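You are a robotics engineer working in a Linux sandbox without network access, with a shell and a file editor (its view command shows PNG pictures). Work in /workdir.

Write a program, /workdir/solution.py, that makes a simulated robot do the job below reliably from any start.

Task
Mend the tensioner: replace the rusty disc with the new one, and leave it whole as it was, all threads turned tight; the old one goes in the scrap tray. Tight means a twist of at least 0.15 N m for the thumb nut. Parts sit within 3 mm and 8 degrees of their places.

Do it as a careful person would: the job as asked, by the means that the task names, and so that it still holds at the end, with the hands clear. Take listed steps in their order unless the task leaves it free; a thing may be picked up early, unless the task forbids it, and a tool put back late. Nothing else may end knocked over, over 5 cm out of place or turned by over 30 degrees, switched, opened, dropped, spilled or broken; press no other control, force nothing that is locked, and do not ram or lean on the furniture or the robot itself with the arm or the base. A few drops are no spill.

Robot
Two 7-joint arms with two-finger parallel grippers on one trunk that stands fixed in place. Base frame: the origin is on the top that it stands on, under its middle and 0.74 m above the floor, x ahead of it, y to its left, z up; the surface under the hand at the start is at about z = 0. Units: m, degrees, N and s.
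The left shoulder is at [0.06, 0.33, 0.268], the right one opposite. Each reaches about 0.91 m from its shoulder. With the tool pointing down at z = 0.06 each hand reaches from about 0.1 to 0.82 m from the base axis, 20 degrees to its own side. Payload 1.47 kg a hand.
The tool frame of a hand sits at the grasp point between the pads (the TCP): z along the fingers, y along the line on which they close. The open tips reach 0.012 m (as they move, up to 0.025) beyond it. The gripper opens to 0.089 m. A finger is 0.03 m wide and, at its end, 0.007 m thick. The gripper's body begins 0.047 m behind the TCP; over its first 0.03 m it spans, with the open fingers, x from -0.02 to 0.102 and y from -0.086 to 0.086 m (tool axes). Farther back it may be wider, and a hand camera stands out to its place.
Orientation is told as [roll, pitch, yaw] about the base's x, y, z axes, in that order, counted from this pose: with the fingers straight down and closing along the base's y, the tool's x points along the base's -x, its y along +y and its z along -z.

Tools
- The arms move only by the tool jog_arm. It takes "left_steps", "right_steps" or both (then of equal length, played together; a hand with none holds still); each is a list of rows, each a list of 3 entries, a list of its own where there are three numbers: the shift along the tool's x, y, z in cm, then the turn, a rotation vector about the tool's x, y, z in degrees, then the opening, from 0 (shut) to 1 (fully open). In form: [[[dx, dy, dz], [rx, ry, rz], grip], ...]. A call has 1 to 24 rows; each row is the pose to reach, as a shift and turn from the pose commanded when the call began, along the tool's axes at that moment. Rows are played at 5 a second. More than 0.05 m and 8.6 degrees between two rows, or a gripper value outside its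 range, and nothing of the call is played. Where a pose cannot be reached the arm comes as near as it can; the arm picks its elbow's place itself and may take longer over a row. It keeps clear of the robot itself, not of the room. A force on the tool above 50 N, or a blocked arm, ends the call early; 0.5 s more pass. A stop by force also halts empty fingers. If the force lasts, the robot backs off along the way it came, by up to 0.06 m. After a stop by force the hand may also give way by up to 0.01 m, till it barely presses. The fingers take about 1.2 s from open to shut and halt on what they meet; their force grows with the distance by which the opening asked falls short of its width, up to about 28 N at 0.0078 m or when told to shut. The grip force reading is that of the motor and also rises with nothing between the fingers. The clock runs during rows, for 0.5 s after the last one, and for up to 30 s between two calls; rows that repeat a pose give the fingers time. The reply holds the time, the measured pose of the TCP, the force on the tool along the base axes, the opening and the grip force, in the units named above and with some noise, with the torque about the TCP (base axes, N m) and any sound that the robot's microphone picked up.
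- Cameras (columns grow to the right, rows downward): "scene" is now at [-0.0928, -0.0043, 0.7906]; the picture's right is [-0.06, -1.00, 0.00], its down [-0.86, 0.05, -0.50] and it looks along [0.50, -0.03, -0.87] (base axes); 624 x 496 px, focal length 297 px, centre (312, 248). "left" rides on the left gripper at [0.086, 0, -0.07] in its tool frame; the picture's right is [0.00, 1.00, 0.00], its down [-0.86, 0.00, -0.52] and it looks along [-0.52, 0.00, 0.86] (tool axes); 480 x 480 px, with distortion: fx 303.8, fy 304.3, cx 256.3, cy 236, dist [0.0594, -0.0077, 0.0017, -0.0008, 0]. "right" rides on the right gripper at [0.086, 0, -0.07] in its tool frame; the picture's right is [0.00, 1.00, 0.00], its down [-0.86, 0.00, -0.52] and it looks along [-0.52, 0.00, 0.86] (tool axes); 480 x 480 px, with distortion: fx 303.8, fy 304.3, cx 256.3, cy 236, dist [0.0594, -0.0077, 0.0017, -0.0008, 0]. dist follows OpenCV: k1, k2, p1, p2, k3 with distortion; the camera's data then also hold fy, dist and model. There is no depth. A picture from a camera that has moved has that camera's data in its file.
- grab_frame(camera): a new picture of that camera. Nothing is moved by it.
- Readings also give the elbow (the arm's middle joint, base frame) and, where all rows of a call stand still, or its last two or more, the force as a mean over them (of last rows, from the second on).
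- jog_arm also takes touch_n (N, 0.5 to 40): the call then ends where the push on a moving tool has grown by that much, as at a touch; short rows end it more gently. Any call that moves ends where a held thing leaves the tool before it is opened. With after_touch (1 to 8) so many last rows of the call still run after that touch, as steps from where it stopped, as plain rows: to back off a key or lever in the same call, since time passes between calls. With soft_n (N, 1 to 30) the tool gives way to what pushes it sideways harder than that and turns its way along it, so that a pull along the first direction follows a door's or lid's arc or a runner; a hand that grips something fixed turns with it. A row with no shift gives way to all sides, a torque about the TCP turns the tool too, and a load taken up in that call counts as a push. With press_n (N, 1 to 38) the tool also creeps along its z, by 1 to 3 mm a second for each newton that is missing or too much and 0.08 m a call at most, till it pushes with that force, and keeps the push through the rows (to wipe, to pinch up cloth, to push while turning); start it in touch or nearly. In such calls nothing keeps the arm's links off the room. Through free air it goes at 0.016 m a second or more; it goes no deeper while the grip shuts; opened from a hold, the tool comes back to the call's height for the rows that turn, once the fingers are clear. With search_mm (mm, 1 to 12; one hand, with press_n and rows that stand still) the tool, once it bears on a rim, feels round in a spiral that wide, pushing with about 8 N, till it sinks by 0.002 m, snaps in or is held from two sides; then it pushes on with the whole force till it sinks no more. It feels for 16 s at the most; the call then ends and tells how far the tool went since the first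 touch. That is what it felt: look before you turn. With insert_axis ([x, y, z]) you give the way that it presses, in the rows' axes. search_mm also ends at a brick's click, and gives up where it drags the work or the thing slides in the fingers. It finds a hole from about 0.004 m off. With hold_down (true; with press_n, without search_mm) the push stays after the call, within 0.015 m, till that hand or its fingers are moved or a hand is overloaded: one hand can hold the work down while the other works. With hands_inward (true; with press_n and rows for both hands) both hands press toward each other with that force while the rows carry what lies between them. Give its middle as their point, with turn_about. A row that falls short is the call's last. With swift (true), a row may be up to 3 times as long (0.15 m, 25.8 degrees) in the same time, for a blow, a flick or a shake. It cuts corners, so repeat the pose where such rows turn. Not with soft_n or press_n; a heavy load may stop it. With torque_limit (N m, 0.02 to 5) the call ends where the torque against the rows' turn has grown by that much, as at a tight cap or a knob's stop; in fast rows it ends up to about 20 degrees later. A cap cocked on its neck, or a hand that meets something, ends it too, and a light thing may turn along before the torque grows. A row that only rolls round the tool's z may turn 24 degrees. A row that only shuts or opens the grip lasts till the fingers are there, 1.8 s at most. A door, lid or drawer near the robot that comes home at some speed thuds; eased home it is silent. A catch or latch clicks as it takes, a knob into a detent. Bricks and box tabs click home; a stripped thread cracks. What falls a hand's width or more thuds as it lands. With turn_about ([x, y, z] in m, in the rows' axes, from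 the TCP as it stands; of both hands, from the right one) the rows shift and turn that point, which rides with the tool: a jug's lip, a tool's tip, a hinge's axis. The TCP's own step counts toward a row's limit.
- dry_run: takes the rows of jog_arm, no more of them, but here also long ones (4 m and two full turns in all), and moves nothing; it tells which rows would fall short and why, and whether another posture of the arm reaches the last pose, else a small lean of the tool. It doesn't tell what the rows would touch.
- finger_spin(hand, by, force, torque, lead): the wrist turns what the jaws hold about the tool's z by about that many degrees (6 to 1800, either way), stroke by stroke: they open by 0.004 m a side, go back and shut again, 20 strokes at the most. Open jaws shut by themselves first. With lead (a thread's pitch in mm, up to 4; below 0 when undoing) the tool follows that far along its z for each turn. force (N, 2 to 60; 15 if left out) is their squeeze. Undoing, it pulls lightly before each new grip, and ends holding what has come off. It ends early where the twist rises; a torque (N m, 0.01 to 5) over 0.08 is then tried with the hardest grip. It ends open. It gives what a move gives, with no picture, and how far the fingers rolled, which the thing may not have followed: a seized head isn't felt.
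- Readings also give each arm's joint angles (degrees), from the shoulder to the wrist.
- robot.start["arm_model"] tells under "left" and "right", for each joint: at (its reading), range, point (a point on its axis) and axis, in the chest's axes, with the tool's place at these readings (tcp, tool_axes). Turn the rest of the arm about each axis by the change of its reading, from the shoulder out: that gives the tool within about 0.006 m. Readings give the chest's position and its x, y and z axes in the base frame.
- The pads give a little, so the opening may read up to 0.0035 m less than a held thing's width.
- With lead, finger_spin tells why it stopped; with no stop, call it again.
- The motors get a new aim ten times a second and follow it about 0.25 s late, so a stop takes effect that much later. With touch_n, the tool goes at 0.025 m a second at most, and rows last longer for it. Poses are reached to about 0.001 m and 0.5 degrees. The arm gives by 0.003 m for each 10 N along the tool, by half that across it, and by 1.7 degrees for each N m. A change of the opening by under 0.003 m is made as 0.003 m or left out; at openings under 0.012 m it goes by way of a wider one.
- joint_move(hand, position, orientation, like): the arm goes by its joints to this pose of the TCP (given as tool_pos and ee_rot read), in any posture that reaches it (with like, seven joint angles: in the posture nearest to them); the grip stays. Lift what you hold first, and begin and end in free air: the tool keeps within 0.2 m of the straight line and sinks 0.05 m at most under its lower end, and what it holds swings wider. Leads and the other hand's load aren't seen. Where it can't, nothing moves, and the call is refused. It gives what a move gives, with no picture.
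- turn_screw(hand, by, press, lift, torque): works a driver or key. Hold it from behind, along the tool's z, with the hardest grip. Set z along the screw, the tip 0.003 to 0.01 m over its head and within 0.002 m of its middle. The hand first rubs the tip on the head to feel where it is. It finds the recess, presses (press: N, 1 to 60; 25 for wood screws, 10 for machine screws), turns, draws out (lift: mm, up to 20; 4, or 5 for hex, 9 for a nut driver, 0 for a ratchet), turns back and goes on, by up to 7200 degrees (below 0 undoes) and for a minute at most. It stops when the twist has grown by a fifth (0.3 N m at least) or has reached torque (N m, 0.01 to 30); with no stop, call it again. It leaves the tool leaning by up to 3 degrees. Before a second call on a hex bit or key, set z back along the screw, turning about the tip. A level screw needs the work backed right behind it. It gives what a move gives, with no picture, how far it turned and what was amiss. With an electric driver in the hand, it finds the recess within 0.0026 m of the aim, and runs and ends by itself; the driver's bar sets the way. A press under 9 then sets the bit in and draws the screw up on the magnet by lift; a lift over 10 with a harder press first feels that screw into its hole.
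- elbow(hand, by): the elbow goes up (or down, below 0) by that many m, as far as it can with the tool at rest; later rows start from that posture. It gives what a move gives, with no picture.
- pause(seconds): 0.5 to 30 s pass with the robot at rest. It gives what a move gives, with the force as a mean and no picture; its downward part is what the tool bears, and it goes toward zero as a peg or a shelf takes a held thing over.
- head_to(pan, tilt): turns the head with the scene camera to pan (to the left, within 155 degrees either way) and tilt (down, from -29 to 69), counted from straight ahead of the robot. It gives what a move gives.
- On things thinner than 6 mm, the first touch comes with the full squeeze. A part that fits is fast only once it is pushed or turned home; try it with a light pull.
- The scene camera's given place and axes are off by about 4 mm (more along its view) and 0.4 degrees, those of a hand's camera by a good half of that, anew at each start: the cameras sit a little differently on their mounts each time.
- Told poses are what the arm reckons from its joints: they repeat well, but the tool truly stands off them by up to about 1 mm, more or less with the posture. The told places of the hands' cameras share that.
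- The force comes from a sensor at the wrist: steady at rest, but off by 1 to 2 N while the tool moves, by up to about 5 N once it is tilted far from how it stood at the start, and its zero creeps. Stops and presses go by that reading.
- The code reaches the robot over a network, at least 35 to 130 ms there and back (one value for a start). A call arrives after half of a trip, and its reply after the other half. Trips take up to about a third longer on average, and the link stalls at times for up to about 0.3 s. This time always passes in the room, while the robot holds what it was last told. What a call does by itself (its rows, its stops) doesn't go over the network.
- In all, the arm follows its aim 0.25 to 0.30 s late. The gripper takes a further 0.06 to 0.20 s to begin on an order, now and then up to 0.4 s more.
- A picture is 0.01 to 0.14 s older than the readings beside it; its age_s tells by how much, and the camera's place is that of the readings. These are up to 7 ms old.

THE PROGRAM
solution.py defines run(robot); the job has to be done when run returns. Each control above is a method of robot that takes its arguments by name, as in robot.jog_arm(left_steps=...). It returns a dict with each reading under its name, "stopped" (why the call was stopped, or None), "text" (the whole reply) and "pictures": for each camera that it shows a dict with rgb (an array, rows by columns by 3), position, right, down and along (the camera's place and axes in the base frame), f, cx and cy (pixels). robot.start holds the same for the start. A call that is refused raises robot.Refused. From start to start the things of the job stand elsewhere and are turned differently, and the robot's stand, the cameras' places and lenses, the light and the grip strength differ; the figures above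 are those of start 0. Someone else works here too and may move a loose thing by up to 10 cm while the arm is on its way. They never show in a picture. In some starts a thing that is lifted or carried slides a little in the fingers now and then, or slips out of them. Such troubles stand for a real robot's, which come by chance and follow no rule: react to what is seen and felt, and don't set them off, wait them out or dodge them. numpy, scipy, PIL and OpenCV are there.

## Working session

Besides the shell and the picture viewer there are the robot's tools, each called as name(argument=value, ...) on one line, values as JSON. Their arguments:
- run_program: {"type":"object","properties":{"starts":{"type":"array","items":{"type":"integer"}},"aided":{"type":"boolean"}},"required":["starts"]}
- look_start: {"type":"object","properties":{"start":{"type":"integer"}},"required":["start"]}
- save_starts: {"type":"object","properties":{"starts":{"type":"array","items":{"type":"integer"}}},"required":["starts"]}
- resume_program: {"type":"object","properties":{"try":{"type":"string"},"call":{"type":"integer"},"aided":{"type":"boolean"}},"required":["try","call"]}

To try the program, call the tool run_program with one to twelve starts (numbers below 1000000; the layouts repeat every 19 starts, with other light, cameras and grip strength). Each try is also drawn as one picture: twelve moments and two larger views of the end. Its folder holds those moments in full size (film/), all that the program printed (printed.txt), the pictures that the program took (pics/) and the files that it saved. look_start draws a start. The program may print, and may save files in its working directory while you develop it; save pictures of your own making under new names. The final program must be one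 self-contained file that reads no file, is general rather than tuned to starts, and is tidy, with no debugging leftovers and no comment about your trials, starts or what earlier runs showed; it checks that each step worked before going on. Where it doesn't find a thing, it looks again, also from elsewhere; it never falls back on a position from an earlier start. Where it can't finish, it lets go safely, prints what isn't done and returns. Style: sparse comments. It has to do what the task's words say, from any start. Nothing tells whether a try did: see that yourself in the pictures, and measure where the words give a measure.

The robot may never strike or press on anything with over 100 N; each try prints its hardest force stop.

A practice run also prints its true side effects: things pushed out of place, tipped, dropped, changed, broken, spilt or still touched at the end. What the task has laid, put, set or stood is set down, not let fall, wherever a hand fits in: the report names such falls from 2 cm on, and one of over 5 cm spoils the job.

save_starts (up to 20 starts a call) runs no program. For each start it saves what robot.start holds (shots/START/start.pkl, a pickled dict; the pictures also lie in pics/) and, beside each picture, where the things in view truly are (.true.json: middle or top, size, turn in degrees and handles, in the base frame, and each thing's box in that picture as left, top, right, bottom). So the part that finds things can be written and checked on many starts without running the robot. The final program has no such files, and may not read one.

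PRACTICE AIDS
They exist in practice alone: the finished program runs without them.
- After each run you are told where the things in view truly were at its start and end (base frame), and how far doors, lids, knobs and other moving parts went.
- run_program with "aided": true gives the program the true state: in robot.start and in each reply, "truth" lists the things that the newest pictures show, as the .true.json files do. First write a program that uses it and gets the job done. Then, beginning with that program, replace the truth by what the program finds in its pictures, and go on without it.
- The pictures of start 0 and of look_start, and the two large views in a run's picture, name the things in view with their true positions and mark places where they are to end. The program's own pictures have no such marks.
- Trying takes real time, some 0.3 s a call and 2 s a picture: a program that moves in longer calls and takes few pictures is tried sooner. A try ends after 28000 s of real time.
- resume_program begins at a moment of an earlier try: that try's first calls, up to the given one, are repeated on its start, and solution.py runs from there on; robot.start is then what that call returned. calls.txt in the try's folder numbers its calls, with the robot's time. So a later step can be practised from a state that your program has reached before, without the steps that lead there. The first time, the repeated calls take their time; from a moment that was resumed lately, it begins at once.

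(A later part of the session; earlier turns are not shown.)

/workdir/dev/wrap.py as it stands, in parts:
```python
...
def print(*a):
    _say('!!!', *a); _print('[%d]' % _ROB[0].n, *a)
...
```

```bash
cd /workdir && sed -n 296,356p src/f_job.py; cat src/c_arm.py
```

```text
                arm.move(here)
            arm.fingers(2 * NUT.radius + 0.008)
            arm.turn_to(start)
            arm.grip(2 * NUT.radius)
        raise Trouble('the nut does not come off')

    def take_off(self, part):
        arm, stack = self.arm, self.table.stack
        arm.fingers(2 * part.radius + 0.014)
        z, shot = self.on_post(part)
        self.last_seen[part] = self.post
        if z is not None:
            foot = at(self.post, z if z > part.seat + 2.5 * MM else part.seat)
            if part is RING and self.dial is None:
                self.dial = dial(shot, part.locate(shot, foot, 1.5 * MM)[0])
            if part is NUT:
                self.tight = False
                self.unscrew(foot)
            else:
                self.take(part, foot, max(foot[2] + part.tips, OLD.seat + MM))
                if arm.feel(at(self.post, max(POST_TOP, z) + 0.008), force=6, step=5 * MM, point=self.grasp):
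                    raise Trouble(f'the {part.name} does not lift')
        del stack[stack.index(part):]
        self.askew = False
        if z is None:
            raise Trouble(f'the {part.name} is not on the post')

    def lower(self, end):
        """Lower the TCP towards end till what it holds meets the table."""
        arm = self.arm
        touched = arm.feel(end + 7 * MM * UP, step=5 * MM) or arm.feel(end - 5 * MM * UP, step=1.2 * MM)
        if not touched and not arm.feel(end - 0.02 * UP, step=1.2 * MM):
            raise Trouble('the table is not where it should be')

    def set_down(self, spot):
        arm, part = self.arm, self.held
        self.lower(spot - arm.rot @ self.grasp)
        self.release()
        self.last_seen[part] = spot
        arm.move(at(arm.pos, spot[2] + 0.06))
        if self.upright:
            self.table.loose[part] = (spot + UP * part.height / 2, UP)
        return self.upright and self.refind(part, self.look(), 0.012)

    def park(self):
        part, table, taken = self.held, self.table, []
        hand = hand_points(2 * part.radius + 0.014) @ attitude(WORK_YAW).T + UP * (MM + reach(2 * part.radius))
        for spot in table.spots(0.046, self.arm.shoulder):
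            if table.room(spot + hand, 0.012) > -MM and all(np.linalg.norm(spot - other) > 0.04 for other in taken):
                self.travel(at(spot, 0.05) - attitude(WORK_YAW) @ self.grasp, WORK_YAW, floor=0.035)
                if bare_table(self.look(), grid(spot, 0.016, 0.004, 0)).mean() > 0.6:
                    return self.set_down(spot)
                taken.append(spot)
        raise Trouble('there is no bare place on the table')

    def find_tray(self):
        tray = self.table.tray
        for _ in range(4):
            self.travel(at(tray.xy, HOVER), WORK_YAW, floor=0.035)
            shot = self.look()
            match, xy, yaw = tray.candidates(shot, tray.xy, 0.02)[0]
OPEN = 0.0888
DOWN = np.diag([-1.0, 1.0, -1.0])


class Trouble(Exception):
    """A step failed in a way that another go may mend."""


def attitude(yaw, lean=0.0):
    """Tool axes; a positive lean tips the hand's body away from its camera side."""
    return turned(yaw) @ Rot.from_euler('y', lean, degrees=True).as_matrix() @ DOWN


def reach(gap):
    """How far the fingertips stand beyond the TCP; they swing on links."""
    return np.sqrt(0.055 ** 2 - (gap / 2 - 0.0089) ** 2) - 0.030


def hand_points(gap):
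    """Points on the hand's lower surfaces, in the tool frame."""
    tip = reach(gap)
    profile = [(0, 0), (7, 0), (0, 8), (0, 16), (10, 6), (13, 12), (16, 20), (20, 28), (30, 40)]
    profile = [(gap / 2 + y * MM, tip - z * MM) for y, z in profile] + [(gap / 2 + 0.04, -0.035), (0.075, -0.047)]
    points = [(x, s * y, z) for y, z in profile for s in (-1, 1) for x in np.linspace(-0.015, 0.015, 5)]
    points += [(x, y, np.interp(x, (0.03, 0.06, 0.102), (-0.047, -0.055, -0.072)))
               for x in np.linspace(-0.02, 0.102, 12) for y in np.linspace(-0.045, 0.045, 9)]
    points += [(0.055 * np.cos(a), 0.055 * np.sin(a), z) for a in np.radians(range(0, 360, 15))
               for z in (-0.085, -0.13, -0.18)]
    return np.array(points)


class Arm:
    """One arm; pos, rot and gap are what it was last told."""

    def __init__(self, robot, side):
        self.robot, self.side, self.reply = robot, side, robot.start
        self.model = robot.start['arm_model'][side]
        self.chest = np.array(robot.start['chest position'])
        self.shoulder = (self.chest + self.model['point'][0])[:2]
        self.pos, self.rot = self.measured()
        self.gap, self.width, self.adrift = OPEN, None, False

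    def read(self, name):
        return np.array(self.reply[f'{self.side}_{name}'])

    def measured(self):
        return self.read('tool_pos'), Rot.from_euler('xyz', self.read('ee_rot'), degrees=True).as_matrix() @ DOWN

    def bearing(self, xy):
        """Direction from the shoulder; the wrist turns from about 5 to 355 degrees beyond it."""
        d = np.asarray(xy)[:2] - self.shoulder
        return np.degrees(np.arctan2(d[1], d[0]))

    @property
    def yaw(self):
        low = self.bearing(self.pos)
        return (np.degrees(np.arctan2(-self.rot[0, 1], self.rot[1, 1])) - low) % 360 + low

    @property
    def lean(self):
        return np.degrees(np.arctan2(self.rot[2, 0], -self.rot[2, 2]))

    def within_turn(self, yaw, xy):
        low = self.bearing(xy)
        return low + np.clip((yaw - low) % 360, 10, 348)

    def forward(self, joints):
        """The tool's place and axes at these joint angles."""
        rot, shift = np.eye(3), np.zeros(3)
        for point, axis, zero, angle in zip(self.model['point'], self.model['axis'], self.model['at'], joints):
            turn = Rot.from_rotvec(unit(np.array(axis)) * np.radians(angle - zero)).as_matrix()
            rot, shift = rot @ turn, rot @ (point - turn @ point) + shift
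        return rot @ self.model['tcp'] + shift + self.chest, rot @ np.array(self.model['tool_axes']).T

    def joints_for(self, pos, yaw, lean=0.0):
        """Joint angles with the elbow upright, or None where there are none."""
        def misfit(joints):
            p, r = self.forward(joints)
            return np.r_[(p - pos) * 10, Rot.from_matrix(r.T @ attitude(yaw, lean)).as_rotvec(), joints[2] * 0.001]

        limits, low = np.array(self.model['range']).T + [[6], [-6]], self.bearing(pos)
        seed = [-low, -15, 0, 130, 0, 60, np.clip(yaw - low - 179, -165, 165)]
        result = least_squares(misfit, np.clip(seed, *limits), bounds=limits, max_nfev=40)
        return result.x if np.abs(result.fun).max() < 0.015 else None

    def swing(self, joints):
        pos, rot = self.forward(joints)
        angles = Rot.from_matrix(rot @ DOWN).as_euler('xyz', degrees=True)
        self.reply = self.robot.joint_move(hand=self.side, position=pos.tolist(), orientation=angles.tolist(),
                                           like=[float(q) for q in joints])
        self.pos, self.rot = self.measured() if self.reply['stopped'] else (pos, rot)
        if self.reply['stopped']:
            raise Trouble(self.reply['stopped'])

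    def send(self, rows, pos, rot, **options):
        """Play rows that end at pos and rot; returns why they stopped short, if they did."""
        self.reply = self.robot.jog_arm(**{f'{self.side}_steps': rows}, **options)
        stopped, text = self.reply['stopped'], self.reply['text']
        if 'out of reach' in text and not stopped:
            self.pos, self.rot = self.measured()
            raise Trouble('the arm cannot reach there')
        if stopped and "on the row's line" in text:
            way = unit(pos - self.pos)
            self.pos = self.pos + way * (way @ (self.measured()[0] - self.pos))
        else:
            self.pos, self.rot = self.measured() if stopped or 'press_n' in options else (pos, rot)
        if self.width and self.read('finger_gap') < self.width - 4 * MM:
            self.width = None
            raise Trouble('the part slipped from the fingers')
        return stopped

    def rows(self, way):
        rows, last = [], np.zeros(3)
        for pos, rot in way:
            turn = Rot.from_matrix(self.rot.T @ rot).as_rotvec(degrees=True)
            last = min(turn, turn - 360 * unit(turn), key=lambda v: np.linalg.norm(v - last))
            rows.append([(self.rot.T @ (pos - self.pos) * 100).tolist(), last.tolist(), self.gap / OPEN])
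        return rows

    def reaches(self, pos, yaw, lean):
        """Whether a dry run gets there, coming upright from above."""
        stops = [np.r_[self.pos, self.yaw, self.lean], np.r_[self.pos[:2], 0.16, self.yaw, 0],
                 np.r_[pos[:2], 0.16, yaw, 0], np.r_[pos + 0.04 * UP, yaw, lean], np.r_[pos, yaw, lean]]
        way = [(s[:3], attitude(*s[3:])) for a, b in zip(stops, stops[1:]) for s in np.linspace(a, b, 5)[1:]]
        try:
            return 'would fall short' not in self.robot.dry_run(**{f'{self.side}_steps': self.rows(way)})['text']
        except self.robot.Refused:
            return False

    def play(self, way, **options):
        for i in range(0, len(way), 20):
            stopped = self.send(self.rows(way[i:i + 20]), *way[i:i + 20][-1], **options)
            if stopped:
                return stopped
        return None

    def line(self, pos, yaw=None, lean=None, step=0.03, point=np.zeros(3)):
        """Poses that take a point of the tool frame straight to pos."""
        start = np.r_[self.pos + self.rot @ point, self.yaw, self.lean]
        change = np.r_[pos, start[3] if yaw is None else yaw, start[4] if lean is None else lean] - start
        n = int(max(np.linalg.norm(change[:3]) / step, np.linalg.norm(change[3:]) / 7)) + 1
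        states = [start + change * (i + 1) / n for i in range(n)]
        return [(s[:3] - attitude(*s[3:]) @ point, attitude(*s[3:])) for s in states]

    def move(self, *target, **how):
        self.follow(self.line(*target, **how))

    def follow(self, way):
        stopped = self.play(way + way[-1:])
        if stopped:
            raise Trouble(stopped)
        pos, rot = self.measured()
        if np.linalg.norm(pos - self.pos) > 5 * MM or Rot.from_matrix(rot.T @ self.rot).magnitude() > 0.1:
            self.pos, self.rot = pos, rot
            raise Trouble('the arm fell short')
        if self.adrift and not self.width:
            self.pos, self.adrift = pos, False
            self.follow(way[-1:])

    def feel(self, pos, force=2.0, step=3 * MM, point=np.zeros(3)):
        """Go to pos slowly; returns whether something was touched on the way."""
        return bool(self.play(self.line(pos, step=step, point=point), touch_n=force))

    def roll(self, angle, advance=0.0, rate=24, **options):
        """Turn about the tool's z, clockwise seen from behind, and follow along it."""
        n = int(np.ceil(abs(angle) / rate))
        rows = [[[0, 0, advance * 100 * (i + 1) / n], [0, 0, angle * (i + 1) / n], self.gap / OPEN] for i in range(n)]
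        return self.send(rows, self.pos + self.rot[:, 2] * advance, self.rot @ turned(angle), **options)

    def turn_to(self, yaw):
        if abs(yaw - self.yaw) > 0.5 and self.roll(self.yaw - yaw):
            raise Trouble(self.reply['stopped'])

    def press(self, force, **options):
        """Push along the tool; if no stop ends it, the commanded pose is unknown till the hand is free again."""
        rows = self.rows([(self.pos, self.rot)] * 4)
        self.adrift = not self.send(rows, self.pos, self.rot, press_n=force, **options)

    def fingers(self, gap):
        self.width, self.gap = None, min(gap, OPEN)
        self.play([(self.pos, self.rot)])

    def grip(self, width):
        self.fingers(max(width - 0.0105, 0.0))
        if abs(self.read('finger_gap') - width + 0.5 * MM) > 2.5 * MM:
            raise Trouble('the fingers did not close on the part')
        self.width = float(self.read('finger_gap'))
```

```bash
cd /workdir && cat src/b_models.py; cat dev/x_slip.py; cat dev/build.sh; cat dev/tr.sh; cat dev/pic.py; cat dev/mont2.py
```

```text
def green(r, b, light):
    return (r < -0.11) & (r > -0.7) & (b < -0.06) & (light < 1.3)


def blue(r, b, light):
    return (b > 0.35) & (r < -0.1)


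def red(r, b, light):
    return (r > 0.55) & (b > -0.3)


def rust(r, b, light):
    return (r > 0.3) & (b < -0.2)


def brass(r, b, light):
    return (r - b > 0.65) & (r > -0.05)


def black(r, b, light):
    return (light < 0.42) & (np.abs(r) < 0.5) & (np.abs(r - b) < 0.65) & ~green(r, b, light)


def steel(r, b, light):
    return (np.abs(r) < 0.2) & (b < 0.2) & (b > -0.4) & (light > 0.35)


def wire(r, b, light):
    return (np.abs(r) < 0.4) & (b > -0.3) & (b < 0.55)


def pointing(tilt, azimuth):
    return turned(azimuth) @ Rot.from_euler('y', tilt, degrees=True).apply(UP)


def tilt_of(axis):
    return np.degrees(np.arccos(np.clip(axis[2], -1, 1)))


class Part:
    """A round part, in mm: seat is its foot's height on the post, tips the fingertips' over its foot.

    patch is where its colour shows; above and held are its outlines when upright, as in arcs().
    top and bottom are the lines that show from either side, dome the height of a rounded underside.
    """

    def __init__(self, name, radius, height, seat, tips, paint, patch, above, held=None, top=(), bottom=None, dome=0):
        self.name, self.paint, self.patch = name, paint, patch
        self.radius, self.height, self.seat, self.tips = radius * MM, height * MM, seat * MM, tips * MM
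        self.above, self.held = above, held or above
        self.top, self.bottom, self.dome = list(top), list(bottom or top), dome
        self.even = not (bottom or dome)

    def score(self, shot, foot, axis=UP, spec=None, blur=0.6):
        edges = shot.support(*arcs(spec or self.above, foot, axis, shot.eye), blur).mean(-1)
        paint = self.paint(*shot.colour(arcs(self.patch, foot, axis, shot.eye)[0])).mean(-1)
        return edges - np.maximum(0.7 - paint, 0)

    def locate(self, shot, near, half, axis=UP, spec=None):
        """Its foot, at near's height and within half of it, and how well it matches there."""
        foot = np.array(near, float)
        for half, step, blur in ((half, 1.2 * MM, 1.2), (1.5 * MM, 0.3 * MM, 0.6)):
            feet = grid(foot, half, step, foot[2])
            foot = feet[np.argmax(self.score(shot, feet, axis, spec, blur))]
        xy = fit(lambda x: [(shot, *arcs(spec or self.above, at(x, foot[2]), axis, shot.eye))],
                 foot[:2], [MM, MM], (1.5, 1.2))
        return at(xy, foot[2]), float(self.score(shot, foot, axis, spec))

    def depth(self, axis):
        """How far its lowest point lies under its middle."""
        return self.height / 2 * abs(axis[2]) + self.radius * np.hypot(*axis[:2])

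    def contour(self, shot, middle, axis, view):
        """Outline points, their tangents and points within; view is the cosine between axis and eye."""
        r, h = self.radius / MM - 0.2, self.height / MM
        low, high, lines, axis = (self.dome, h, self.top, axis) if view > 0 else (0, h - self.dome, self.bottom, -axis)
        foot = middle - axis * self.height / 2
        lines = [line for line in lines if abs(view) > 0.35 or line[1] < h]
        inset = 1.2 if self is SPRING else 0.25
        rims, along = arcs([(r, high - inset, 88, 180), (r, low + inset, 0, 88)] + lines, foot, axis, shot.eye)
        within = arcs([(0.75 * r, h, 0, 180), (r, (low + high) / 2, 0, 50)], foot, axis, shot.eye)[0]
        if self is SPRING:
            return rims, along, within
        levels = np.linspace(low, high, int((high - low) * np.sqrt(1 - view ** 2) / 1.8) + 3)[1:-1]
        flanks = arcs([(r, z, 80, 96) for z in levels], foot, axis, shot.eye)[0]
        return np.concatenate([rims, flanks], -2), np.concatenate([along, flanks * 0 + axis], -2), within

    def match(self, shots, middle, axis, blur=0.6):
        """How well it fits the pictures, of which the worst may be blocked."""
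        scores = []
        for shot in shots:
            view = axis @ unit(shot.eye - middle.reshape(-1, 3).mean(0))
            points, tangents, within = self.contour(shot, middle, axis, view)
            paint = self.paint(*shot.colour(within)).mean(-1)
            edges = shot.support(points, tangents, blur, self is SPRING)
            edges = np.tanh(2 * edges) if self is SPRING else edges
            scores.append(edges.mean(-1) - np.maximum(0.6 - paint, 0))
        return np.average(np.sort(scores, 0), 0, [0.3] + [1] * (len(shots) - 1))

    def refine(self, shots, middle, axis):
        """Fit its middle and axis, which is taken as upright or level where it nearly is."""
        views = [axis @ unit(shot.eye - middle) for shot in shots]
        sway = (0.15, 0.15)
        for _ in range(2):
            side = unit(np.cross(UP, axis + (1e-6, 0, 0)))
            ways = np.array([np.cross(side, axis), side])
            x = fit(lambda x: [(shot, *self.contour(shot, x[:3], unit(axis + x[3:] @ ways), view)[:2])
                               for shot, view in zip(shots, views)], [*middle, 0, 0], [2 * MM] * 3 + list(sway),
                    (3, 2, 1.5, 1.2))
            middle, axis = x[:3], unit(axis + x[3:] @ ways)
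            rest = round(tilt_of(axis) / 90) * 90
            if abs(tilt_of(axis) - rest) > (12 if rest == 90 else 8):
                return self.match(shots, middle, axis) - 0.03, middle, axis
            axis = pointing(rest, np.degrees(np.arctan2(axis[1], axis[0])))
            sway = (1e-6, 0.1 if rest == 90 else 1e-6)
        return self.match(shots, middle, axis), middle, axis

    def pose(self, shots, near, floor):
        """The match, middle and axis of the part, lying in any way near a place."""
        found = []
        for tilt, count in ((0, 1), (22, 6), (45, 12), (68, 16), (90, 36), (112, 16), (135, 12), (158, 6), (180, 1)):
            for azimuth in np.arange(count) * 360 / count:
                axis = pointing(tilt, azimuth)
                if self.even and (tilt > 90 or tilt == 90 and azimuth >= 180):
                    continue
                middles = np.vstack([grid(near, 0.021, 2 * MM, self.depth(axis) + z) for z in (0, 6 * MM, 12 * MM)])
                middles[:, 2] += floor(middles)
                scores = self.match(shots, middles, axis, 1.5) + 0.08 * (tilt % 90 == 0)
                found.append((scores.max(), middles[np.argmax(scores)], axis))
        found.sort(key=lambda f: -f[0])
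        if self is SPRING:
            _, middle, axis = found[0]
            middles = grid(middle, 1.8 * MM, 0.6 * MM, middle[2])
            axes = [turned(yaw) @ axis for yaw in (0, -8, -4, 4, 8)]
            scores = np.array([self.match(shots, middles, a, 1.5) for a in axes])
            i, j = np.unravel_index(np.argmax(scores), scores.shape)
            return scores.max(), middles[j], axes[i]
        match, middle, axis = max((self.refine(shots, middle, sign * axis) for _, middle, axis in found[:6]
                                   for sign in ((1,) if self.even else (1, -1))), key=lambda f: f[0])
        if self is RING:
            axis = axis if digits(shots, middle, axis) > digits(shots, middle, -axis) else -axis
        elif self.dome and abs(axis[2]) > 0.7:
            axis = axis * np.sign(axis[2])
            axis = -axis if self is NEW and bulges(shots, middle, axis, floor(middle)) else axis
        return match, middle, axis


def digits(shots, middle, axis):
    """The share of white print on the ring's face that axis points out of."""
    shares = []
    for shot in shots:
        if axis @ unit(shot.eye - middle) > 0.25:
            light = shot.colour(arcs([(r, 4.5, 0, 180) for r in (12, 13, 14)], middle, axis, shot.eye)[0])[2]
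            shares.append((light > 1.5 * np.median(light) + 0.1).mean())
    return np.median(shares) if shares else 0.06


def dial(shot, foot):
    """The ring's print, unrolled by whole degrees."""
    a, r = np.meshgrid(np.radians(np.arange(360)), np.arange(11.5, 16.1, 0.4) * MM)
    light = shot.colour(foot + np.stack([r * np.cos(a), r * np.sin(a), 0 * r + RING.height], -1))[2]
    return light - gaussian_filter(light, (2, 4), mode=('nearest', 'wrap'))


def dial_turn(shot, foot, wanted):
    """The turn that brings the ring's numbers back to where they were."""
    spectra = [np.fft.rfft(dial(shot, place)).conj() for place in grid(foot, 2.1 * MM, 0.3 * MM, foot[2])]
    return int(np.argmax(np.fft.irfft((spectra * np.fft.rfft(wanted)).sum(1)).max(0)))


def bulges(shots, middle, axis, floor):
    """Whether a disc shows its domed side, where the hole stands proud of the rim."""
    _, _, rim, hole = fit(lambda x: [(shot, *arcs([(16, x[2], 110, 180), (3.3, x[3], 0, 180)],
                                                  at(x, middle[2]), axis, shot.eye)) for shot in shots],
                          [*middle[:2], 2, 2.5], [2 * MM, 2 * MM, 2, 2], (3, 2, 1.5, 1.2))
    return hole - rim + max(5 - rim - (middle[2] - floor) / MM, 0) > 1.3


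DISC_FACE, DISC_HOLE = [(10, 5, 0, 150)], [(3.3, 5, 0, 180)]
LOWER = Part('lower disc', 16, 5, 45, 0, steel, [(10, 4, 0, 150)], [(16, 3, 85, 165), (16, 0.4, 0, 85)])
OLD = Part('rusty disc', 16, 5, 50, -4, rust, DISC_FACE, [(16, 5, 70, 180), (16, 2.3, 0, 70)] + DISC_HOLE,
           top=DISC_HOLE, dome=2)
NEW = Part('new disc', 16, 5, 50, -4, steel, DISC_FACE, [(16, 5, 0, 180)] + DISC_HOLE, top=DISC_HOLE, dome=2)
CUP = Part('spring cup', 12.5, 9, 55, 2.5, brass, [(12.5, 4.5, 0, 70)],
           above=[(12.4, 0.3, 0, 85), (12.4, 8.8, 80, 125), (10.3, 9, 0, 90)],
           held=[(12.4, 0.3, 0, 65), (10.3, 9, 0, 80), (12.4, 8.8, 0, 120)],
           top=[(10.3, 9, 0, 120)], bottom=[(3.3, 9, 0, 180)])
SPRING = Part('spring', 8.5, 20, 58, 8, wire, [(8.5, 12, 0, 60), (8.5, 16, 0, 60)],
              above=[(8.3, 19.3, 70, 180), (6.2, 19.5, 0, 180), (8.3, 1, 0, 50)],
              top=[(8.3, z, 0, 72) for z in (4.5, 8, 11.5, 15, 18.5)])
RING = Part('number ring', 17.5, 9, 78, 2.5, black, [(17.5, 4.5, 0, 70)],
            above=[(17.2, 8.8, 85, 180), (17.3, 0.4, 0, 85)],
            held=[(17.2, 8.8, 125, 180), (17.3, 0.4, 0, 60)])
NUT = Part('thumb nut', 12, 12, 87, 2.5, steel, [(7.5, 12, 0, 180)],
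           above=[(11.6, 12, 0, 180), (3.25, 12, 0, 180), (12, 0.7, 0, 80)],
           held=[(11.6, 12, 0, 60), (11.6, 12, 120, 180), (3.25, 12, 0, 180), (12, 0.7, 0, 55)],
           top=[(11.6, 12, 0, 88), (3.25, 12, 0, 180)])
MENDED = [NEW, CUP, SPRING, RING, NUT]
POST_TOP = 96 * MM
PITCH = 1 * MM


def find_post(shot, near, half):
    """The post's place from the fixed lower disc's near edge, which stands out against the block."""
    xy, edge = np.array(near[:2], float), [(15.7, 45.8, 0, 80)]
    for half, step in ((half, MM), (1.2 * MM, 0.3 * MM)):
        feet = grid(xy, half, step, 0)
        outer, inner = (green(*shot.colour(arcs([(r, 45.3, 0, 80)], feet, UP, shot.eye)[0])).mean(-1)
                        for r in (17.5, 15.0))
        score = (shot.support(*arcs(edge, feet, UP, shot.eye)).mean(-1) + outer - inner) / 2
        xy = feet[np.argmax(score), :2]
    return fit(lambda x: [(shot, *arcs(edge, at(x, 0), UP, shot.eye))], xy, [MM, MM], (1.2, 1.0)), score.max()


def spring_in_cup(shot, foot):
    coils = arcs([(8.3, 15, 0, 60), (8.3, 19, 0, 60)], foot, UP, shot.eye)[0]
    return brass(*shot.colour(coils)).mean() < 0.2


def bare_table(shot, points):
    smooth = np.log(cv2.GaussianBlur(shot.rgb, (0, 0), 1.3) + 10)
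    slope = np.sqrt(sum(cv2.Sobel(smooth, cv2.CV_32F, *d, scale=1 / 8) ** 2 for d in ((1, 0), (0, 1))).mean(2))
    uv = shot.project(points)
    r, g, b = np.moveaxis(sample(smooth, uv), -1, 0)
    light = np.exp(g) / (shot.level + 6)
    return (sample(slope, uv) < 0.035) & (np.abs(r - g) < 0.1) & (np.abs(b - g) < 0.1) & (light > 0.5)


class Slab:
    """A coloured box on the table; sizes in mm."""

    def __init__(self, name, length, width, height, paint):
        self.name, self.paint = name, paint
        self.half, self.height = np.array([length, width]) * MM / 2, height * MM
        self.xy, self.yaw = None, 0.0

    def outside(self, points):
        """Distance from its edge, negative within."""
        local = (np.asarray(points)[..., :2] - self.xy) @ turned(self.yaw)[:2, :2]
        return (np.abs(local) - self.half).max(-1)

    def candidates(self, shot, near, half, count=1):
        """The best matches of its top face as (score, xy, yaw)."""
        step, reach = 2 * MM, 40
        points = grid(near, half + reach * step, step, self.height * 0.8)
        n = int(round(np.sqrt(len(points))))
        mask = (self.paint(*shot.colour(points)) & shot.sees(points)).reshape(n, n).astype(np.float32)
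        offsets = grid((0, 0), reach * step, step, 0)
        best, yaws = np.zeros((n, n), np.float32), np.zeros((n, n))
        for yaw in range(0, 180, 4):
            out = (np.abs(offsets @ turned(yaw))[:, :2] - self.half).max(1).reshape(2 * reach + 1, -1)
            inside, border = (out < 0) & (out > -0.012), (out > 0.002) & (out < 0.014)
            score = cv2.filter2D(mask, -1, inside / inside.sum() - border / border.sum())
            yaws[score > best] = yaw
            best = np.maximum(best, score)
        found, best = [], best.ravel()
        for _ in range(count):
            i = np.argmax(best)
            found.append((float(best[i]), points[i, :2], yaws.flat[i]))
            best[np.linalg.norm(points - points[i], axis=1) < 0.05] = 0
        return found

    def agreement(self, shot):
        """The share of the ground round it that has its colour just where it should."""
        points = grid(self.xy, 0.075, 3 * MM, self.height * 0.8)
        points = points[shot.sees(points)]
        return (self.paint(*shot.colour(points)) == (self.outside(points) < 0)).mean()

    def place(self, xy, yaw):
        self.xy, self.yaw = np.array(xy[:2], float), self.yaw + (yaw - self.yaw + 90) % 180 - 90
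_P_DROP, _P_TILT, _ONLY, _MAX = 0.45, 0.6, None, 2
def experiment(robot):
    rng = np.random.default_rng(int(abs(robot.start['left_tool_pos'][0]) * 1e4) + int(robot.start['pictures']['left']['rgb'].sum()) % 9973)
    follow, decided, count = Arm.follow, {}, [0]
    def nfollow(arm, way):
        job = _JOB[0]; names = [f.function for f in _inspect.stack(0)]
        if job.held and names[1] == 'travel' and 'rehandle' not in names and 'regroup' not in names and np.linalg.norm(way[-1][0][:2] - arm.pos[:2]) > 0.04:
            key = (job.held, 'put_on' in names)
            if key not in decided and count[0] < _MAX and (_ONLY is None or job.held.name in _ONLY):
                decided[key] = True
                if rng.random() < _P_DROP:
                    count[0] += 1
                    arm.play(way[:rng.integers(1, len(way))])
                    tilt = rng.random() < _P_TILT
                    if tilt:
                        yaw = arm.bearing(arm.pos) + rng.uniform(70, 110)
                        arm.move(at(arm.pos, max(arm.pos[2], 0.145 if np.linalg.norm(arm.pos[:2] - job.post) < 0.12 else 0.1)))
                        arm.move(arm.pos, yaw); arm.move(arm.pos, yaw, rng.uniform(25, 60))
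                    print('DROP', job.held.name, 'tilted' * tilt, _f(arm.pos - at(job.post, 0)))
                    w, g = arm.width, arm.gap
                    arm.fingers(w + 0.006); arm.fingers(g); arm.width = w
                    arm.play([(arm.pos, arm.rot)])
        return follow(arm, way)
    Arm.follow = nfollow
    _run(robot)
#!/bin/bash
# usage: build.sh [final|dev] [experiment file]
cd /workdir
python3 - "$@" <<'P'
import sys,glob
parts=[open(f).read().rstrip('\n')+'\n' for f in sorted(glob.glob('src/[a-z]_*.py'))]
s='\n\n'.join(parts)
if len(sys.argv)<2 or sys.argv[1]!='final':
    if len(sys.argv)>2: s+='\n\n'+open(sys.argv[2]).read()
    s+=open('dev/wrap.py').read()
compile(s,'solution.py','exec')
open('solution.py','w').write(s); print(len(s.split('\n')),'lines')
P
#!/bin/bash
f=/workdir/runs/$1_start$2/trace.txt
if [ -n "$3" ]; then awk -v a=$3 -v b=$4 '$1+0>0{n=$1+0} n>=a&&n<=b' $f | cut -c1-200; else awk '$1+0>0{n=$1+0} /DROP|!!! T/&&!/slipped/||/= pose|= turning|= dial/||(/= close_on/&&!/lean -?0 /){print n, $0} /PIC/&&/ t([1-9][0-9])/{sub(/PIC [a-z_<]* /,""); print}' $f | sed 's/  */ /g; s/!!! //; s/ = / /' | cut -c1-130; fi
from h import *
# usage: pic.py RUN START n1 n2 ... [crop half]
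g=load_src('a_vision','b_models'); globals().update(g)
def shots_of(run,s):
    L=log(s,run); files=sorted(glob.glob(f'/workdir/runs/{run}_start{s}/pics/*_left.png'))
    files=files[len(files)-len(L):]; out={}
    import json
    for e,f in zip(L,files):
        out[e['n']]=(e,f)
    def get(n):
        e,f=out[n]; p=json.load(open(f[:-4]+'.json')); p['rgb']=cv2.imread(f)[:,:,::-1].copy()
        return Shot(p,e['mount'],e['white'] if e['white'] is not None else 1.0,e['read']['left_finger_gap']),e
    return get,sorted(out)
if __name__=='__main__':
    get,ns=shots_of(sys.argv[1],sys.argv[2])
    items=[]
    for n in sys.argv[3:]:
        n=min(ns,key=lambda k:abs(k-int(n))); sh,e=get(n); items.append((str(n),sh.pic['rgb']))
    mont(items,'/workdir/v/a.png',cols=min(4,len(items)),scale=0.8,rot=False)
import pickle,sys,cv2,numpy as np
out={n:f for n,f,t in pickle.load(open(sys.argv[1],'rb'))}
ims=[]
for n in sys.argv[2:]:
    im=cv2.imread('/workdir/'+out[int(n)])[90:410,96:416].copy(); im=cv2.resize(im,(300,300),interpolation=cv2.INTER_AREA)
    cv2.putText(im,n,(4,18),0,0.6,(0,255,255),2); ims.append(im)
while len(ims)%4: ims.append(ims[0]*0)
cv2.imwrite('/workdir/v/a.png',np.vstack([np.hstack(ims[i:i+4]) for i in range(0,len(ims),4)]))
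```

```bash
cd /workdir && ls runs/037_start1006 && ls runs/037_start1006/pics | grep png | tr '\n' ' ' && sed -n 225,275p runs/037_start1006/calls.txt | cut -c1-220; cat dev/wrap.py
```

```text
calls.txt
film
film.png
pics
printed.txt
solution.py
000_left.png 000_right.png 000_scene.png 004_left.png 006_left.png 008_left.png 012_left.png 015_left.png 020_left.png 023_left.png 025_left.png 028_left.png 031_left.png 033_left.png 036_left.png 101_left.png 105_left.png 108_left.png 112_left.png 116_left.png 119_left.png 122_left.png 125_left.png 128_left.png 132_left.png 136_left.png 139_left.png 142_left.png 146_left.png 152_left.png 155_left.png 159_left.png 162_left.png 168_left.png 175_left.png 180_left.png 184_left.png 190_left.png 196_left.png 199_left.png 207_left.png 212_left.png 216_left.png 221_left.png 226_left.png 232_left.png 237_left.png 242_left.png 245_left.png 252_left.png 256_left.png 261_left.png 264_left.png 270_left.png 274_left.png 277_left.png 280_left.png 283_left.png 306_left.png 309_left.png 312_left.png 316_left.png 322_left.png 327_left.png 333_left.png 335_left.png 342_left.png 344_left.png 349_left.png 353_left.png 356_left.png 359_left.png 362_left.png 390_left.png 393_left.png 397_left.png 400_left.png 424_left.png 427_left.png 430_left.png 433_left.png 440_left.png 445_left.png 450_left.png 510_left.png 512_left.png 225 396.9 s jog_arm
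226 400.8 s jog_arm
227 400.8 s grab_frame
228 401.9 s jog_arm
229 406.1 s jog_arm
230 407.3 s jog_arm
231 408.3 s jog_arm
232 408.4 s grab_frame
233 410.0 s jog_arm
234 410.1 s dry_run
235 412.7 s jog_arm
236 412.8 s grab_frame
237 412.9 s dry_run
238 416.7 s jog_arm
239 416.8 s grab_frame
240 416.9 s dry_run
241 420.7 s jog_arm
242 420.8 s grab_frame
243 420.9 s dry_run
244 424.9 s jog_arm
245 425.0 s grab_frame
246 433.3 s dry_run
247 434.9 s jog_arm
248 437.8 s jog_arm
249 439.6 s jog_arm
250 442.5 s jog_arm
251 443.7 s jog_arm
252 444.9 s jog_arm
253 446.4 s jog_arm
254 448.8 s jog_arm
255 448.9 s dry_run
256 453.6 s jog_arm
257 457.3 s jog_arm
258 459.5 s jog_arm
259 461.8 s jog_arm
260 463.0 s jog_arm
261 464.2 s jog_arm
262 466.4 s jog_arm
263 468.0 s jog_arm
264 468.1 s dry_run
265 472.0 s jog_arm
266 472.0 s grab_frame
267 472.1 s dry_run
268 475.9 s jog_arm
269 476.0 s grab_frame
270 476.1 s dry_run
271 479.9 s jog_arm
272 480.0 s grab_frame
273 480.1 s dry_run
274 483.9 s jog_arm
275 484.0 s grab_frame


import inspect as _inspect, pickle as _pickle, traceback as _tb, os as _os
_run = run
_LOG, _OUT = [], []
def _f(v):
    if isinstance(v, (tuple, list)): return '(' + ', '.join(_f(a) for a in v) + ')'
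    if isinstance(v, np.ndarray): return str(np.round(v * (1000 if np.abs(v).max() < 0.9 else 1), 1))
    if isinstance(v, (float, np.floating)): return '%.4g' % v
    if isinstance(v, (Part, Slab)): return v.name
    if isinstance(v, (Shot, dict)): return '.'
    return str(v)
def _say(*a): _OUT.append(' '.join(str(x) for x in a))
def _spy(owner, name, args=True):
    f = getattr(owner, name, None) if not isinstance(owner, dict) else owner.get(name)
    if f is None: return
    def g(*a, **k):
        r = f(*a, **k)
        _say('      =', name, _f([x for x in a if isinstance(x, (Part, Slab))]), _f(r))
        return r
    if isinstance(owner, dict): owner[name] = g
    else: setattr(owner, name, g)
class _Robot:
    def __init__(s, r): s._r, s.start, s.Refused, s.n, s.last, s.T = r, r.start, r.Refused, 0, r.start, {}
    def __getattr__(s, name):
        def call(**k):
            where = [f.function for f in _inspect.stack(0)[1:] if f.function not in ('g', '_nsend', '_nclose', '_run_code', '_run_module_as_main', 'move', 'send', 'play', 'follow', 'run', 'work', 'step', '<module>')][:3]
            arm = _JOB[0].arm if _JOB else None
            r = getattr(s._r, name)(**k); s.n += 1
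            if s.n > 750: raise SystemExit('too long')
            if name == 'dry_run':
                _say('%3d dry' % s.n, 'SHORT' if 'would fall short' in r['text'] else 'ok', r['text'][:150].replace('\n', ' '))
            elif name == 'grab_frame':
                t = r.get('truth'); t = t.get('things') if isinstance(t, dict) else t
                j = _JOB[0]; ch = []
                for x in t or []:
                    if 'centre' not in x: continue
                    o = s.T.get(x['name']); s.T[x['name']] = x
                    if o and (np.abs(np.subtract(o['centre'], x['centre'])).max() > 0.0011 or abs(o['tilt'] - x['tilt']) > 1):
                        ch.append('%s %s y%d t%d' % (x['name'], np.round(np.array(x['centre']) * 1000).astype(int), x['yaw'], x['tilt']))
                _LOG.append(dict(n=s.n, where=where, cam=k['camera'], truth=t, read={a: b for a, b in s.last.items() if a not in ('pictures', 'truth', 'arm_model')},
                                 mount=j.mount.copy(), white=j.white, post=None if j.post is None else j.post.copy(), held=j.held and j.held.name, grasp=j.grasp.copy(),
                                 stack=[p.name for p in j.table.stack]))
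                _say('%3d PIC' % s.n, '<'.join(where[1:]), '; '.join(ch))
            else:
                s.last = r; h = 'right' if 'right_steps' in k or k.get('hand') == 'right' else 'left'
                extra = [l for l in r['text'].split('\n') if not l.startswith(('stops so far', 'left_', 'right_', 'clock', 'chest', 'head pan', 'left joints', 'right joints'))]
                _say('%3d %5.1f' % (s.n, r['clock']), '<'.join(where), _f(np.array(r[h + '_tool_pos'])), r[h + '_ee_rot'], 'F', r[h + '_force'], 'T', r[h + '_torque'][2], 'g', r[h + '_finger_gap'],
                     'q3 %d q7 %d' % (r[h + '_joint angles'][2], r[h + '_joint angles'][6]), ' | '.join(e.replace('the force on the tool changed by as much as was asked', 'touch').replace('the commanded pose is now the measured one','=meas').replace("the commanded pose now lies on the row's line, as far along as the tool got",'=line').replace(' (left hand)','').replace('it sank and bears again, or is held from two sides','sank').replace('the left tool went since the first touch','went') for e in extra))
            return r
        return call
_JOB = []
_init = Job.__init__
def _newinit(self, robot):
    _init(self, robot); _JOB.append(self)
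Job.__init__ = _newinit
_print = print
def print(*a):
    _say('!!!', *a); _print('[%d]' % _ROB[0].n, *a)
_tinit = Trouble.__init__
def _newt(self, *a):
    _tinit(self, *a); print('T:', type(self).__name__, *a)
Trouble.__init__ = _newt
_ROB = []
_send = Arm.send
def _nsend(self, rows, pos, rot, **o):
    r = _send(self, rows, pos, rot, **o)
    if not r and not o.get('press_n'): _OUT[-1] += ' e' + _f(self.measured()[0] - self.pos)
    return r
Arm.send = _nsend
for _n in ('on_post', 'in_hand', 'turning_place', 'twist'): _spy(Job, _n)
_spy(Part, 'pose'); _spy(Table, 'suspects'); _spy(globals(), 'dial_turn'); _spy(globals(), 'spring_in_cup')
_close = Job.close_on
def _nclose(s, p, t, w):
    _say('      = close_on', p.name, _f(t), 'yaw %d lean %d w %d' % (s.arm.yaw, s.arm.lean, w * 1000)); return _close(s, p, t, w)
Job.close_on = _nclose
_spy(Part, 'locate'); _spy(globals(), 'find_post')
def run(robot):
    _ROB.append(_Robot(robot))
    try:
        (globals().get('experiment') or _run)(_ROB[0])
    except BaseException:
        _print(_tb.format_exc()[-900:])
    j = _JOB[0]
    _say('mount', j.mount * 1000, 'wall', j.table.wall)
    _print('END', _ROB[0].last['clock'], [p.name for p in j.table.stack[1:]] == [p.name for p in MENDED], 'tight', j.tight, 'scrapped', j.scrapped)
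    open('trace.txt', 'w').write('\n'.join(_OUT) + '\n'); _pickle.dump(_LOG, open('log.pkl', 'wb'))
_spy(Slab, 'agreement')
```

```bash
cd /workdir && cat > solution.py <<'E'
def run(robot):
    r = robot.grab_frame(camera='left')
    robot.grab_frame(camera='scene')
    s = robot.start
    print({k: s[k] for k in ('left_tool_pos', 'left_ee_rot', 'left_finger_gap', 'left_force') if k in s})
    t = r.get('truth'); t = t.get('things') if isinstance(t, dict) else t
    for x in t or []:
        if 'centre' in x: print(x['name'], x['centre'], x['tilt'])
E
```

```text
(no output)
```

resume_program(try="037_start1006", call=252, aided=true)

```text
start 1006: the program ran to its end; ended at 445 s after 2 calls; force stops 0; side effects: tn nut is still touched; picture: runs/039_start1006/film.png
truly, at the start (base frame, m): tensioner block middle [0.215, 0.118, 0.048], turned -68.0 degrees; new disc middle [0.429, -0.053, 0.019], turned -92.0 degrees; number ring middle [0.215, 0.118, 0.082], turned -68.0 degrees; thumb nut middle [0.215, 0.118, 0.093], turned -68.0 degrees; scrap tray top [0.298, -0.033, 0.004], turned -90.0 degrees; short frame clamp middle [0.438, 0.412, 0.007], turned -102.0 degrees; long frame clamp middle [0.298, 0.412, 0.007], turned -2.0 degrees; parts board middle [0.358, 0.257, 0.013], turned 0.0 degrees; patchwork strip middle [0.453, 0.587, 0.027], turned -90.0 degrees; tensioner leaflet middle [0.626, 0.128, 0.133], turned -88.0 degrees; border frame middle [0.313, 0.587, 0.018], turned -90.0 degrees; spare disc holder middle [0.429, -0.053, 0.013], turned -92.0 degrees; scrap tray middle [0.298, -0.033, 0.009], turned -90.0 degrees
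truly, at the end (base frame, m): tensioner block middle [0.218, 0.117, 0.048], turned -68.0 degrees; new disc middle [0.217, 0.118, 0.053], turned -99.0 degrees; spring cup middle [0.217, 0.117, 0.06], turned -75.0 degrees; tension spring middle [0.216, 0.117, 0.068], turned -81.0 degrees; thumb nut middle [0.215, 0.08, 0.037], turned -160.0 degrees; rusty disc middle [0.298, -0.033, 0.007], turned -77.0 degrees; scrap tray top [0.298, -0.033, 0.004], turned -90.0 degrees; scrap tray middle [0.298, -0.033, 0.009], turned -90.0 degrees; parts board middle [0.358, 0.257, 0.013], turned 0.0 degrees; spare disc holder middle [0.429, -0.053, 0.013], turned -92.0 degrees; long frame clamp middle [0.298, 0.412, 0.007], turned -2.0 degrees; tensioner leaflet middle [0.626, 0.128, 0.133], turned -88.0 degrees; short frame clamp middle [0.438, 0.412, 0.007], turned -102.0 degrees
{'left_tool_pos': [0.2159, 0.0766, 0.0573], 'left_ee_rot': [0.1, -11.0, -70.3], 'left_finger_gap': 0.0224, 'left_force': [-0.4, -0.5, 0.6]}
tensioner block [0.218, 0.117, 0.048] 0
new disc [0.217, 0.118, 0.053] 0
spring cup [0.217, 0.117, 0.06] 0
tension spring [0.216, 0.117, 0.068] 0
number ring [0.33, 0.155, 0.005] 0
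thumb nut [0.215, 0.08, 0.037] 90
scrap tray [0.298, -0.033, 0.009] 0
parts board [0.358, 0.257, 0.013] 0
spare disc holder [0.429, -0.053, 0.013] 0
long frame clamp [0.298, 0.412, 0.007] 0
tensioner leaflet [0.626, 0.128, 0.133] 0
short frame clamp [0.438, 0.412, 0.007] 0
```

```bash
cd /workdir && python3 - <<'E'
import pickle
L=pickle.load(open('/tmp/o1006.pkl','rb'))
print([(n,f.split('/')[-1][:3]) for n,f,t in L if 190<n<300])
E
grep -n grab_frame runs/037_start1006/calls.txt | awk '{print $1}' | cut -d: -f2 | tr '\n' ' '; python3 dev/mont2.py /tmp/o1006.pkl $(python3 -c "
import pickle
L=pickle.load(open('/tmp/o1006.pkl','rb'))
print(*[n for n,f,t in L if 205<n<272][:16])")
```

```text
[(191, '226'), (197, '232'), (201, '237'), (206, '242'), (209, '245'), (215, '252'), (219, '256'), (224, '261'), (227, '264'), (232, '270'), (236, '274'), (239, '277'), (242, '280'), (245, '283'), (266, '306'), (269, '309'), (272, '312'), (275, '316'), (281, '322'), (286, '327'), (291, '333'), (293, '335'), (299, '342')]
3 5 7 10 12 16 18 20 23 25 27 30 81 84 87 90 93 96 98 101 103 107 110 113 116 119 124 127 130 133 138 144 149 152 158 163 166 173 178 182 187 191 197 201 206 209 215 219 224 227 232 236 239 242 245 266 269 272 275 281 286 291 293 299 301 306 310 313 316 319 345 348 351 354 377 380 383 386 392 397 402 459 461 
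```

View /workdir/v/a.png

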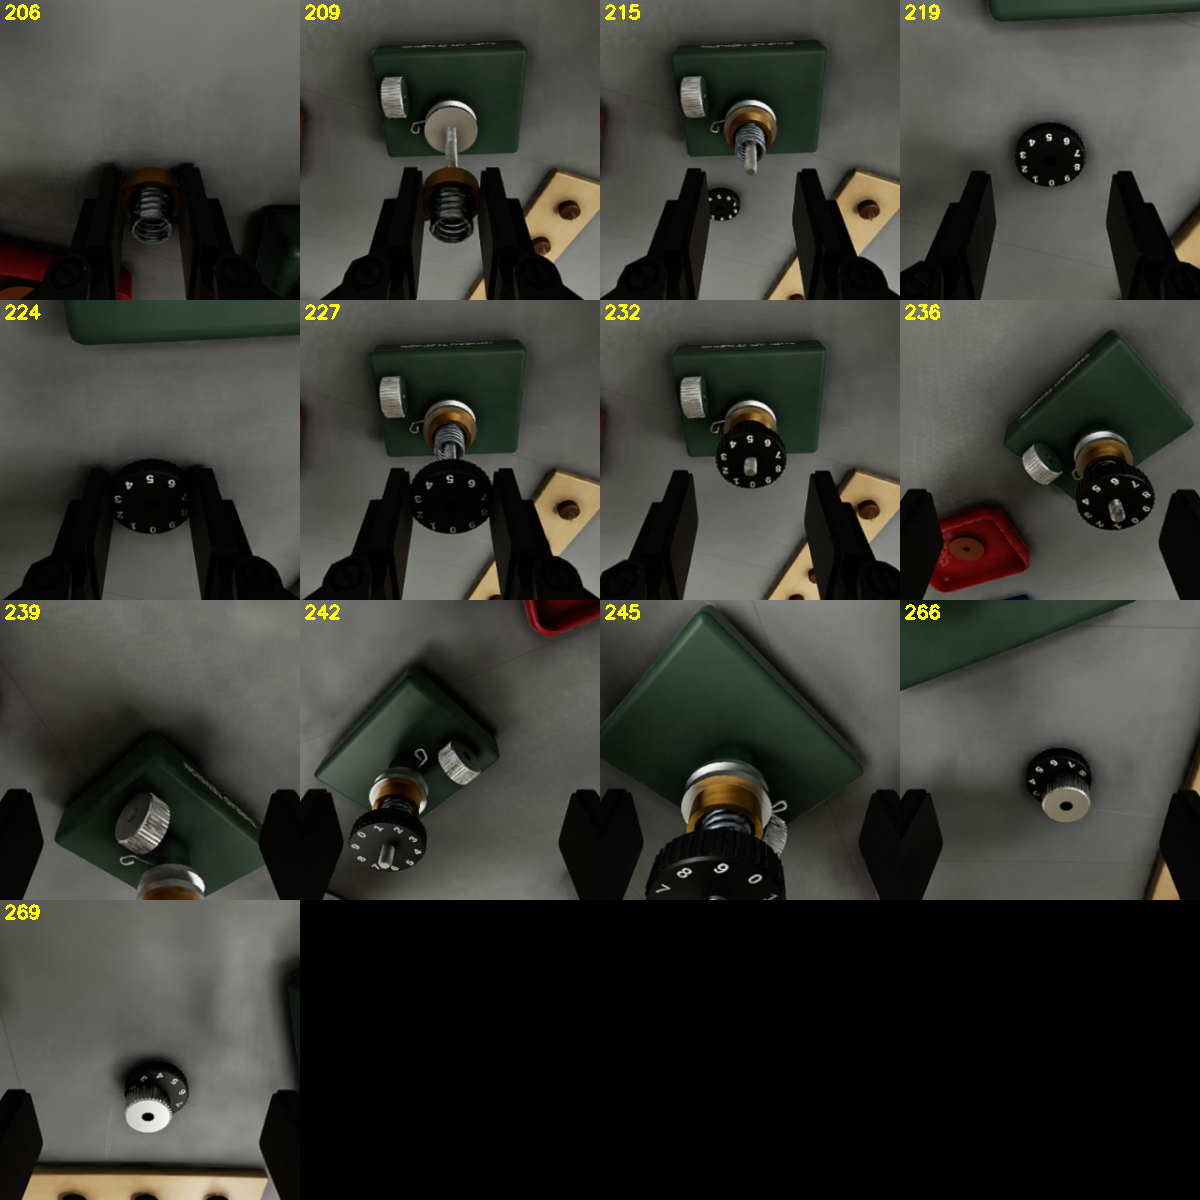

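```bash
cd /workdir && ls runs/039_start1006/pics runs/039_start1006; python3 - <<'E'
import cv2,glob,numpy as np
fs=sorted(glob.glob('/workdir/runs/039_start1006/pics/*.png'))
ims=[cv2.resize(cv2.imread(f),(500,450)) for f in fs[-3:]]
print(fs[-3:])
cv2.imwrite('/workdir/v/a.png',np.hstack(ims))
E
```

```text
runs/039_start1006:
calls.txt
film
film.png
pics
printed.txt
solution.py

runs/039_start1006/pics:
293_left.json
293_left.png
294_scene.json
294_scene.png
['/workdir/runs/039_start1006/pics/293_left.png', '/workdir/runs/039_start1006/pics/294_scene.png']
```

View /workdir/v/a.png

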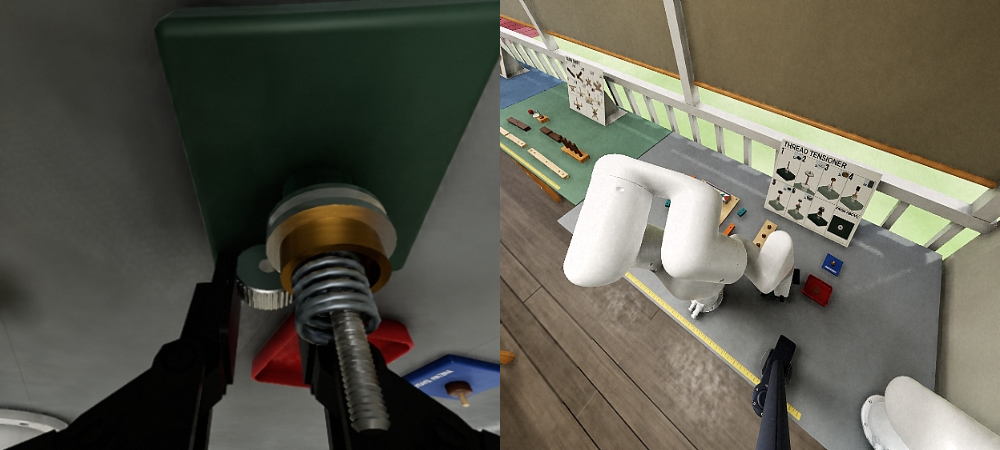

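resume_program(try="037_start1006", call=245, aided=true)

```text
start 1006: the program ran to its end; ended at 425 s after 2 calls; force stops 0; side effects: none; picture: runs/040_start1006/film.png
truly, at the start (base frame, m): tensioner block middle [0.215, 0.118, 0.048], turned -68.0 degrees; new disc middle [0.429, -0.053, 0.019], turned -92.0 degrees; number ring middle [0.215, 0.118, 0.082], turned -68.0 degrees; thumb nut middle [0.215, 0.118, 0.093], turned -68.0 degrees; scrap tray top [0.298, -0.033, 0.004], turned -90.0 degrees; short frame clamp middle [0.438, 0.412, 0.007], turned -102.0 degrees; long frame clamp middle [0.298, 0.412, 0.007], turned -2.0 degrees; parts board middle [0.358, 0.257, 0.013], turned 0.0 degrees; patchwork strip middle [0.453, 0.587, 0.027], turned -90.0 degrees; tensioner leaflet middle [0.626, 0.128, 0.133], turned -88.0 degrees; border frame middle [0.313, 0.587, 0.018], turned -90.0 degrees; spare disc holder middle [0.429, -0.053, 0.013], turned -92.0 degrees; scrap tray middle [0.298, -0.033, 0.009], turned -90.0 degrees
truly, at the end (base frame, m): tensioner block middle [0.215, 0.118, 0.048], turned -68.0 degrees; new disc middle [0.216, 0.118, 0.053], turned -91.0 degrees; spring cup middle [0.216, 0.118, 0.06], turned -67.0 degrees; tension spring middle [0.216, 0.117, 0.068], turned -67.0 degrees; number ring middle [0.216, 0.118, 0.083], turned -67.0 degrees; thumb nut middle [0.214, 0.08, 0.037], turned -156.0 degrees; rusty disc middle [0.298, -0.033, 0.007], turned -77.0 degrees; scrap tray top [0.298, -0.033, 0.004], turned -90.0 degrees; scrap tray middle [0.298, -0.033, 0.009], turned -90.0 degrees; parts board middle [0.358, 0.257, 0.013], turned 0.0 degrees; spare disc holder middle [0.429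, -0.053, 0.013], turned -92.0 degrees; long frame clamp middle [0.298, 0.412, 0.007], turned -2.0 degrees; short frame clamp middle [0.438, 0.412, 0.007], turned -102.0 degrees; tensioner leaflet middle [0.626, 0.128, 0.133], turned -88.0 degrees
{'left_tool_pos': [0.2207, 0.1054, 0.0602], 'left_ee_rot': [0.1, 0.1, -113.0], 'left_finger_gap': 0.0885, 'left_force': [0.0, -0.7, 0.4]}
tensioner block [0.215, 0.118, 0.048] 0
new disc [0.216, 0.118, 0.053] 0
spring cup [0.216, 0.118, 0.06] 0
tension spring [0.216, 0.117, 0.068] 0
number ring [0.216, 0.118, 0.083] 0
thumb nut [0.214, 0.08, 0.037] 90
rusty disc [0.298, -0.033, 0.007] 0
scrap tray [0.298, -0.033, 0.009] 0
parts board [0.358, 0.257, 0.013] 0
spare disc holder [0.429, -0.053, 0.013] 0
long frame clamp [0.298, 0.412, 0.007] 0
short frame clamp [0.438, 0.412, 0.007] 0
tensioner leaflet [0.626, 0.128, 0.133] 0
```

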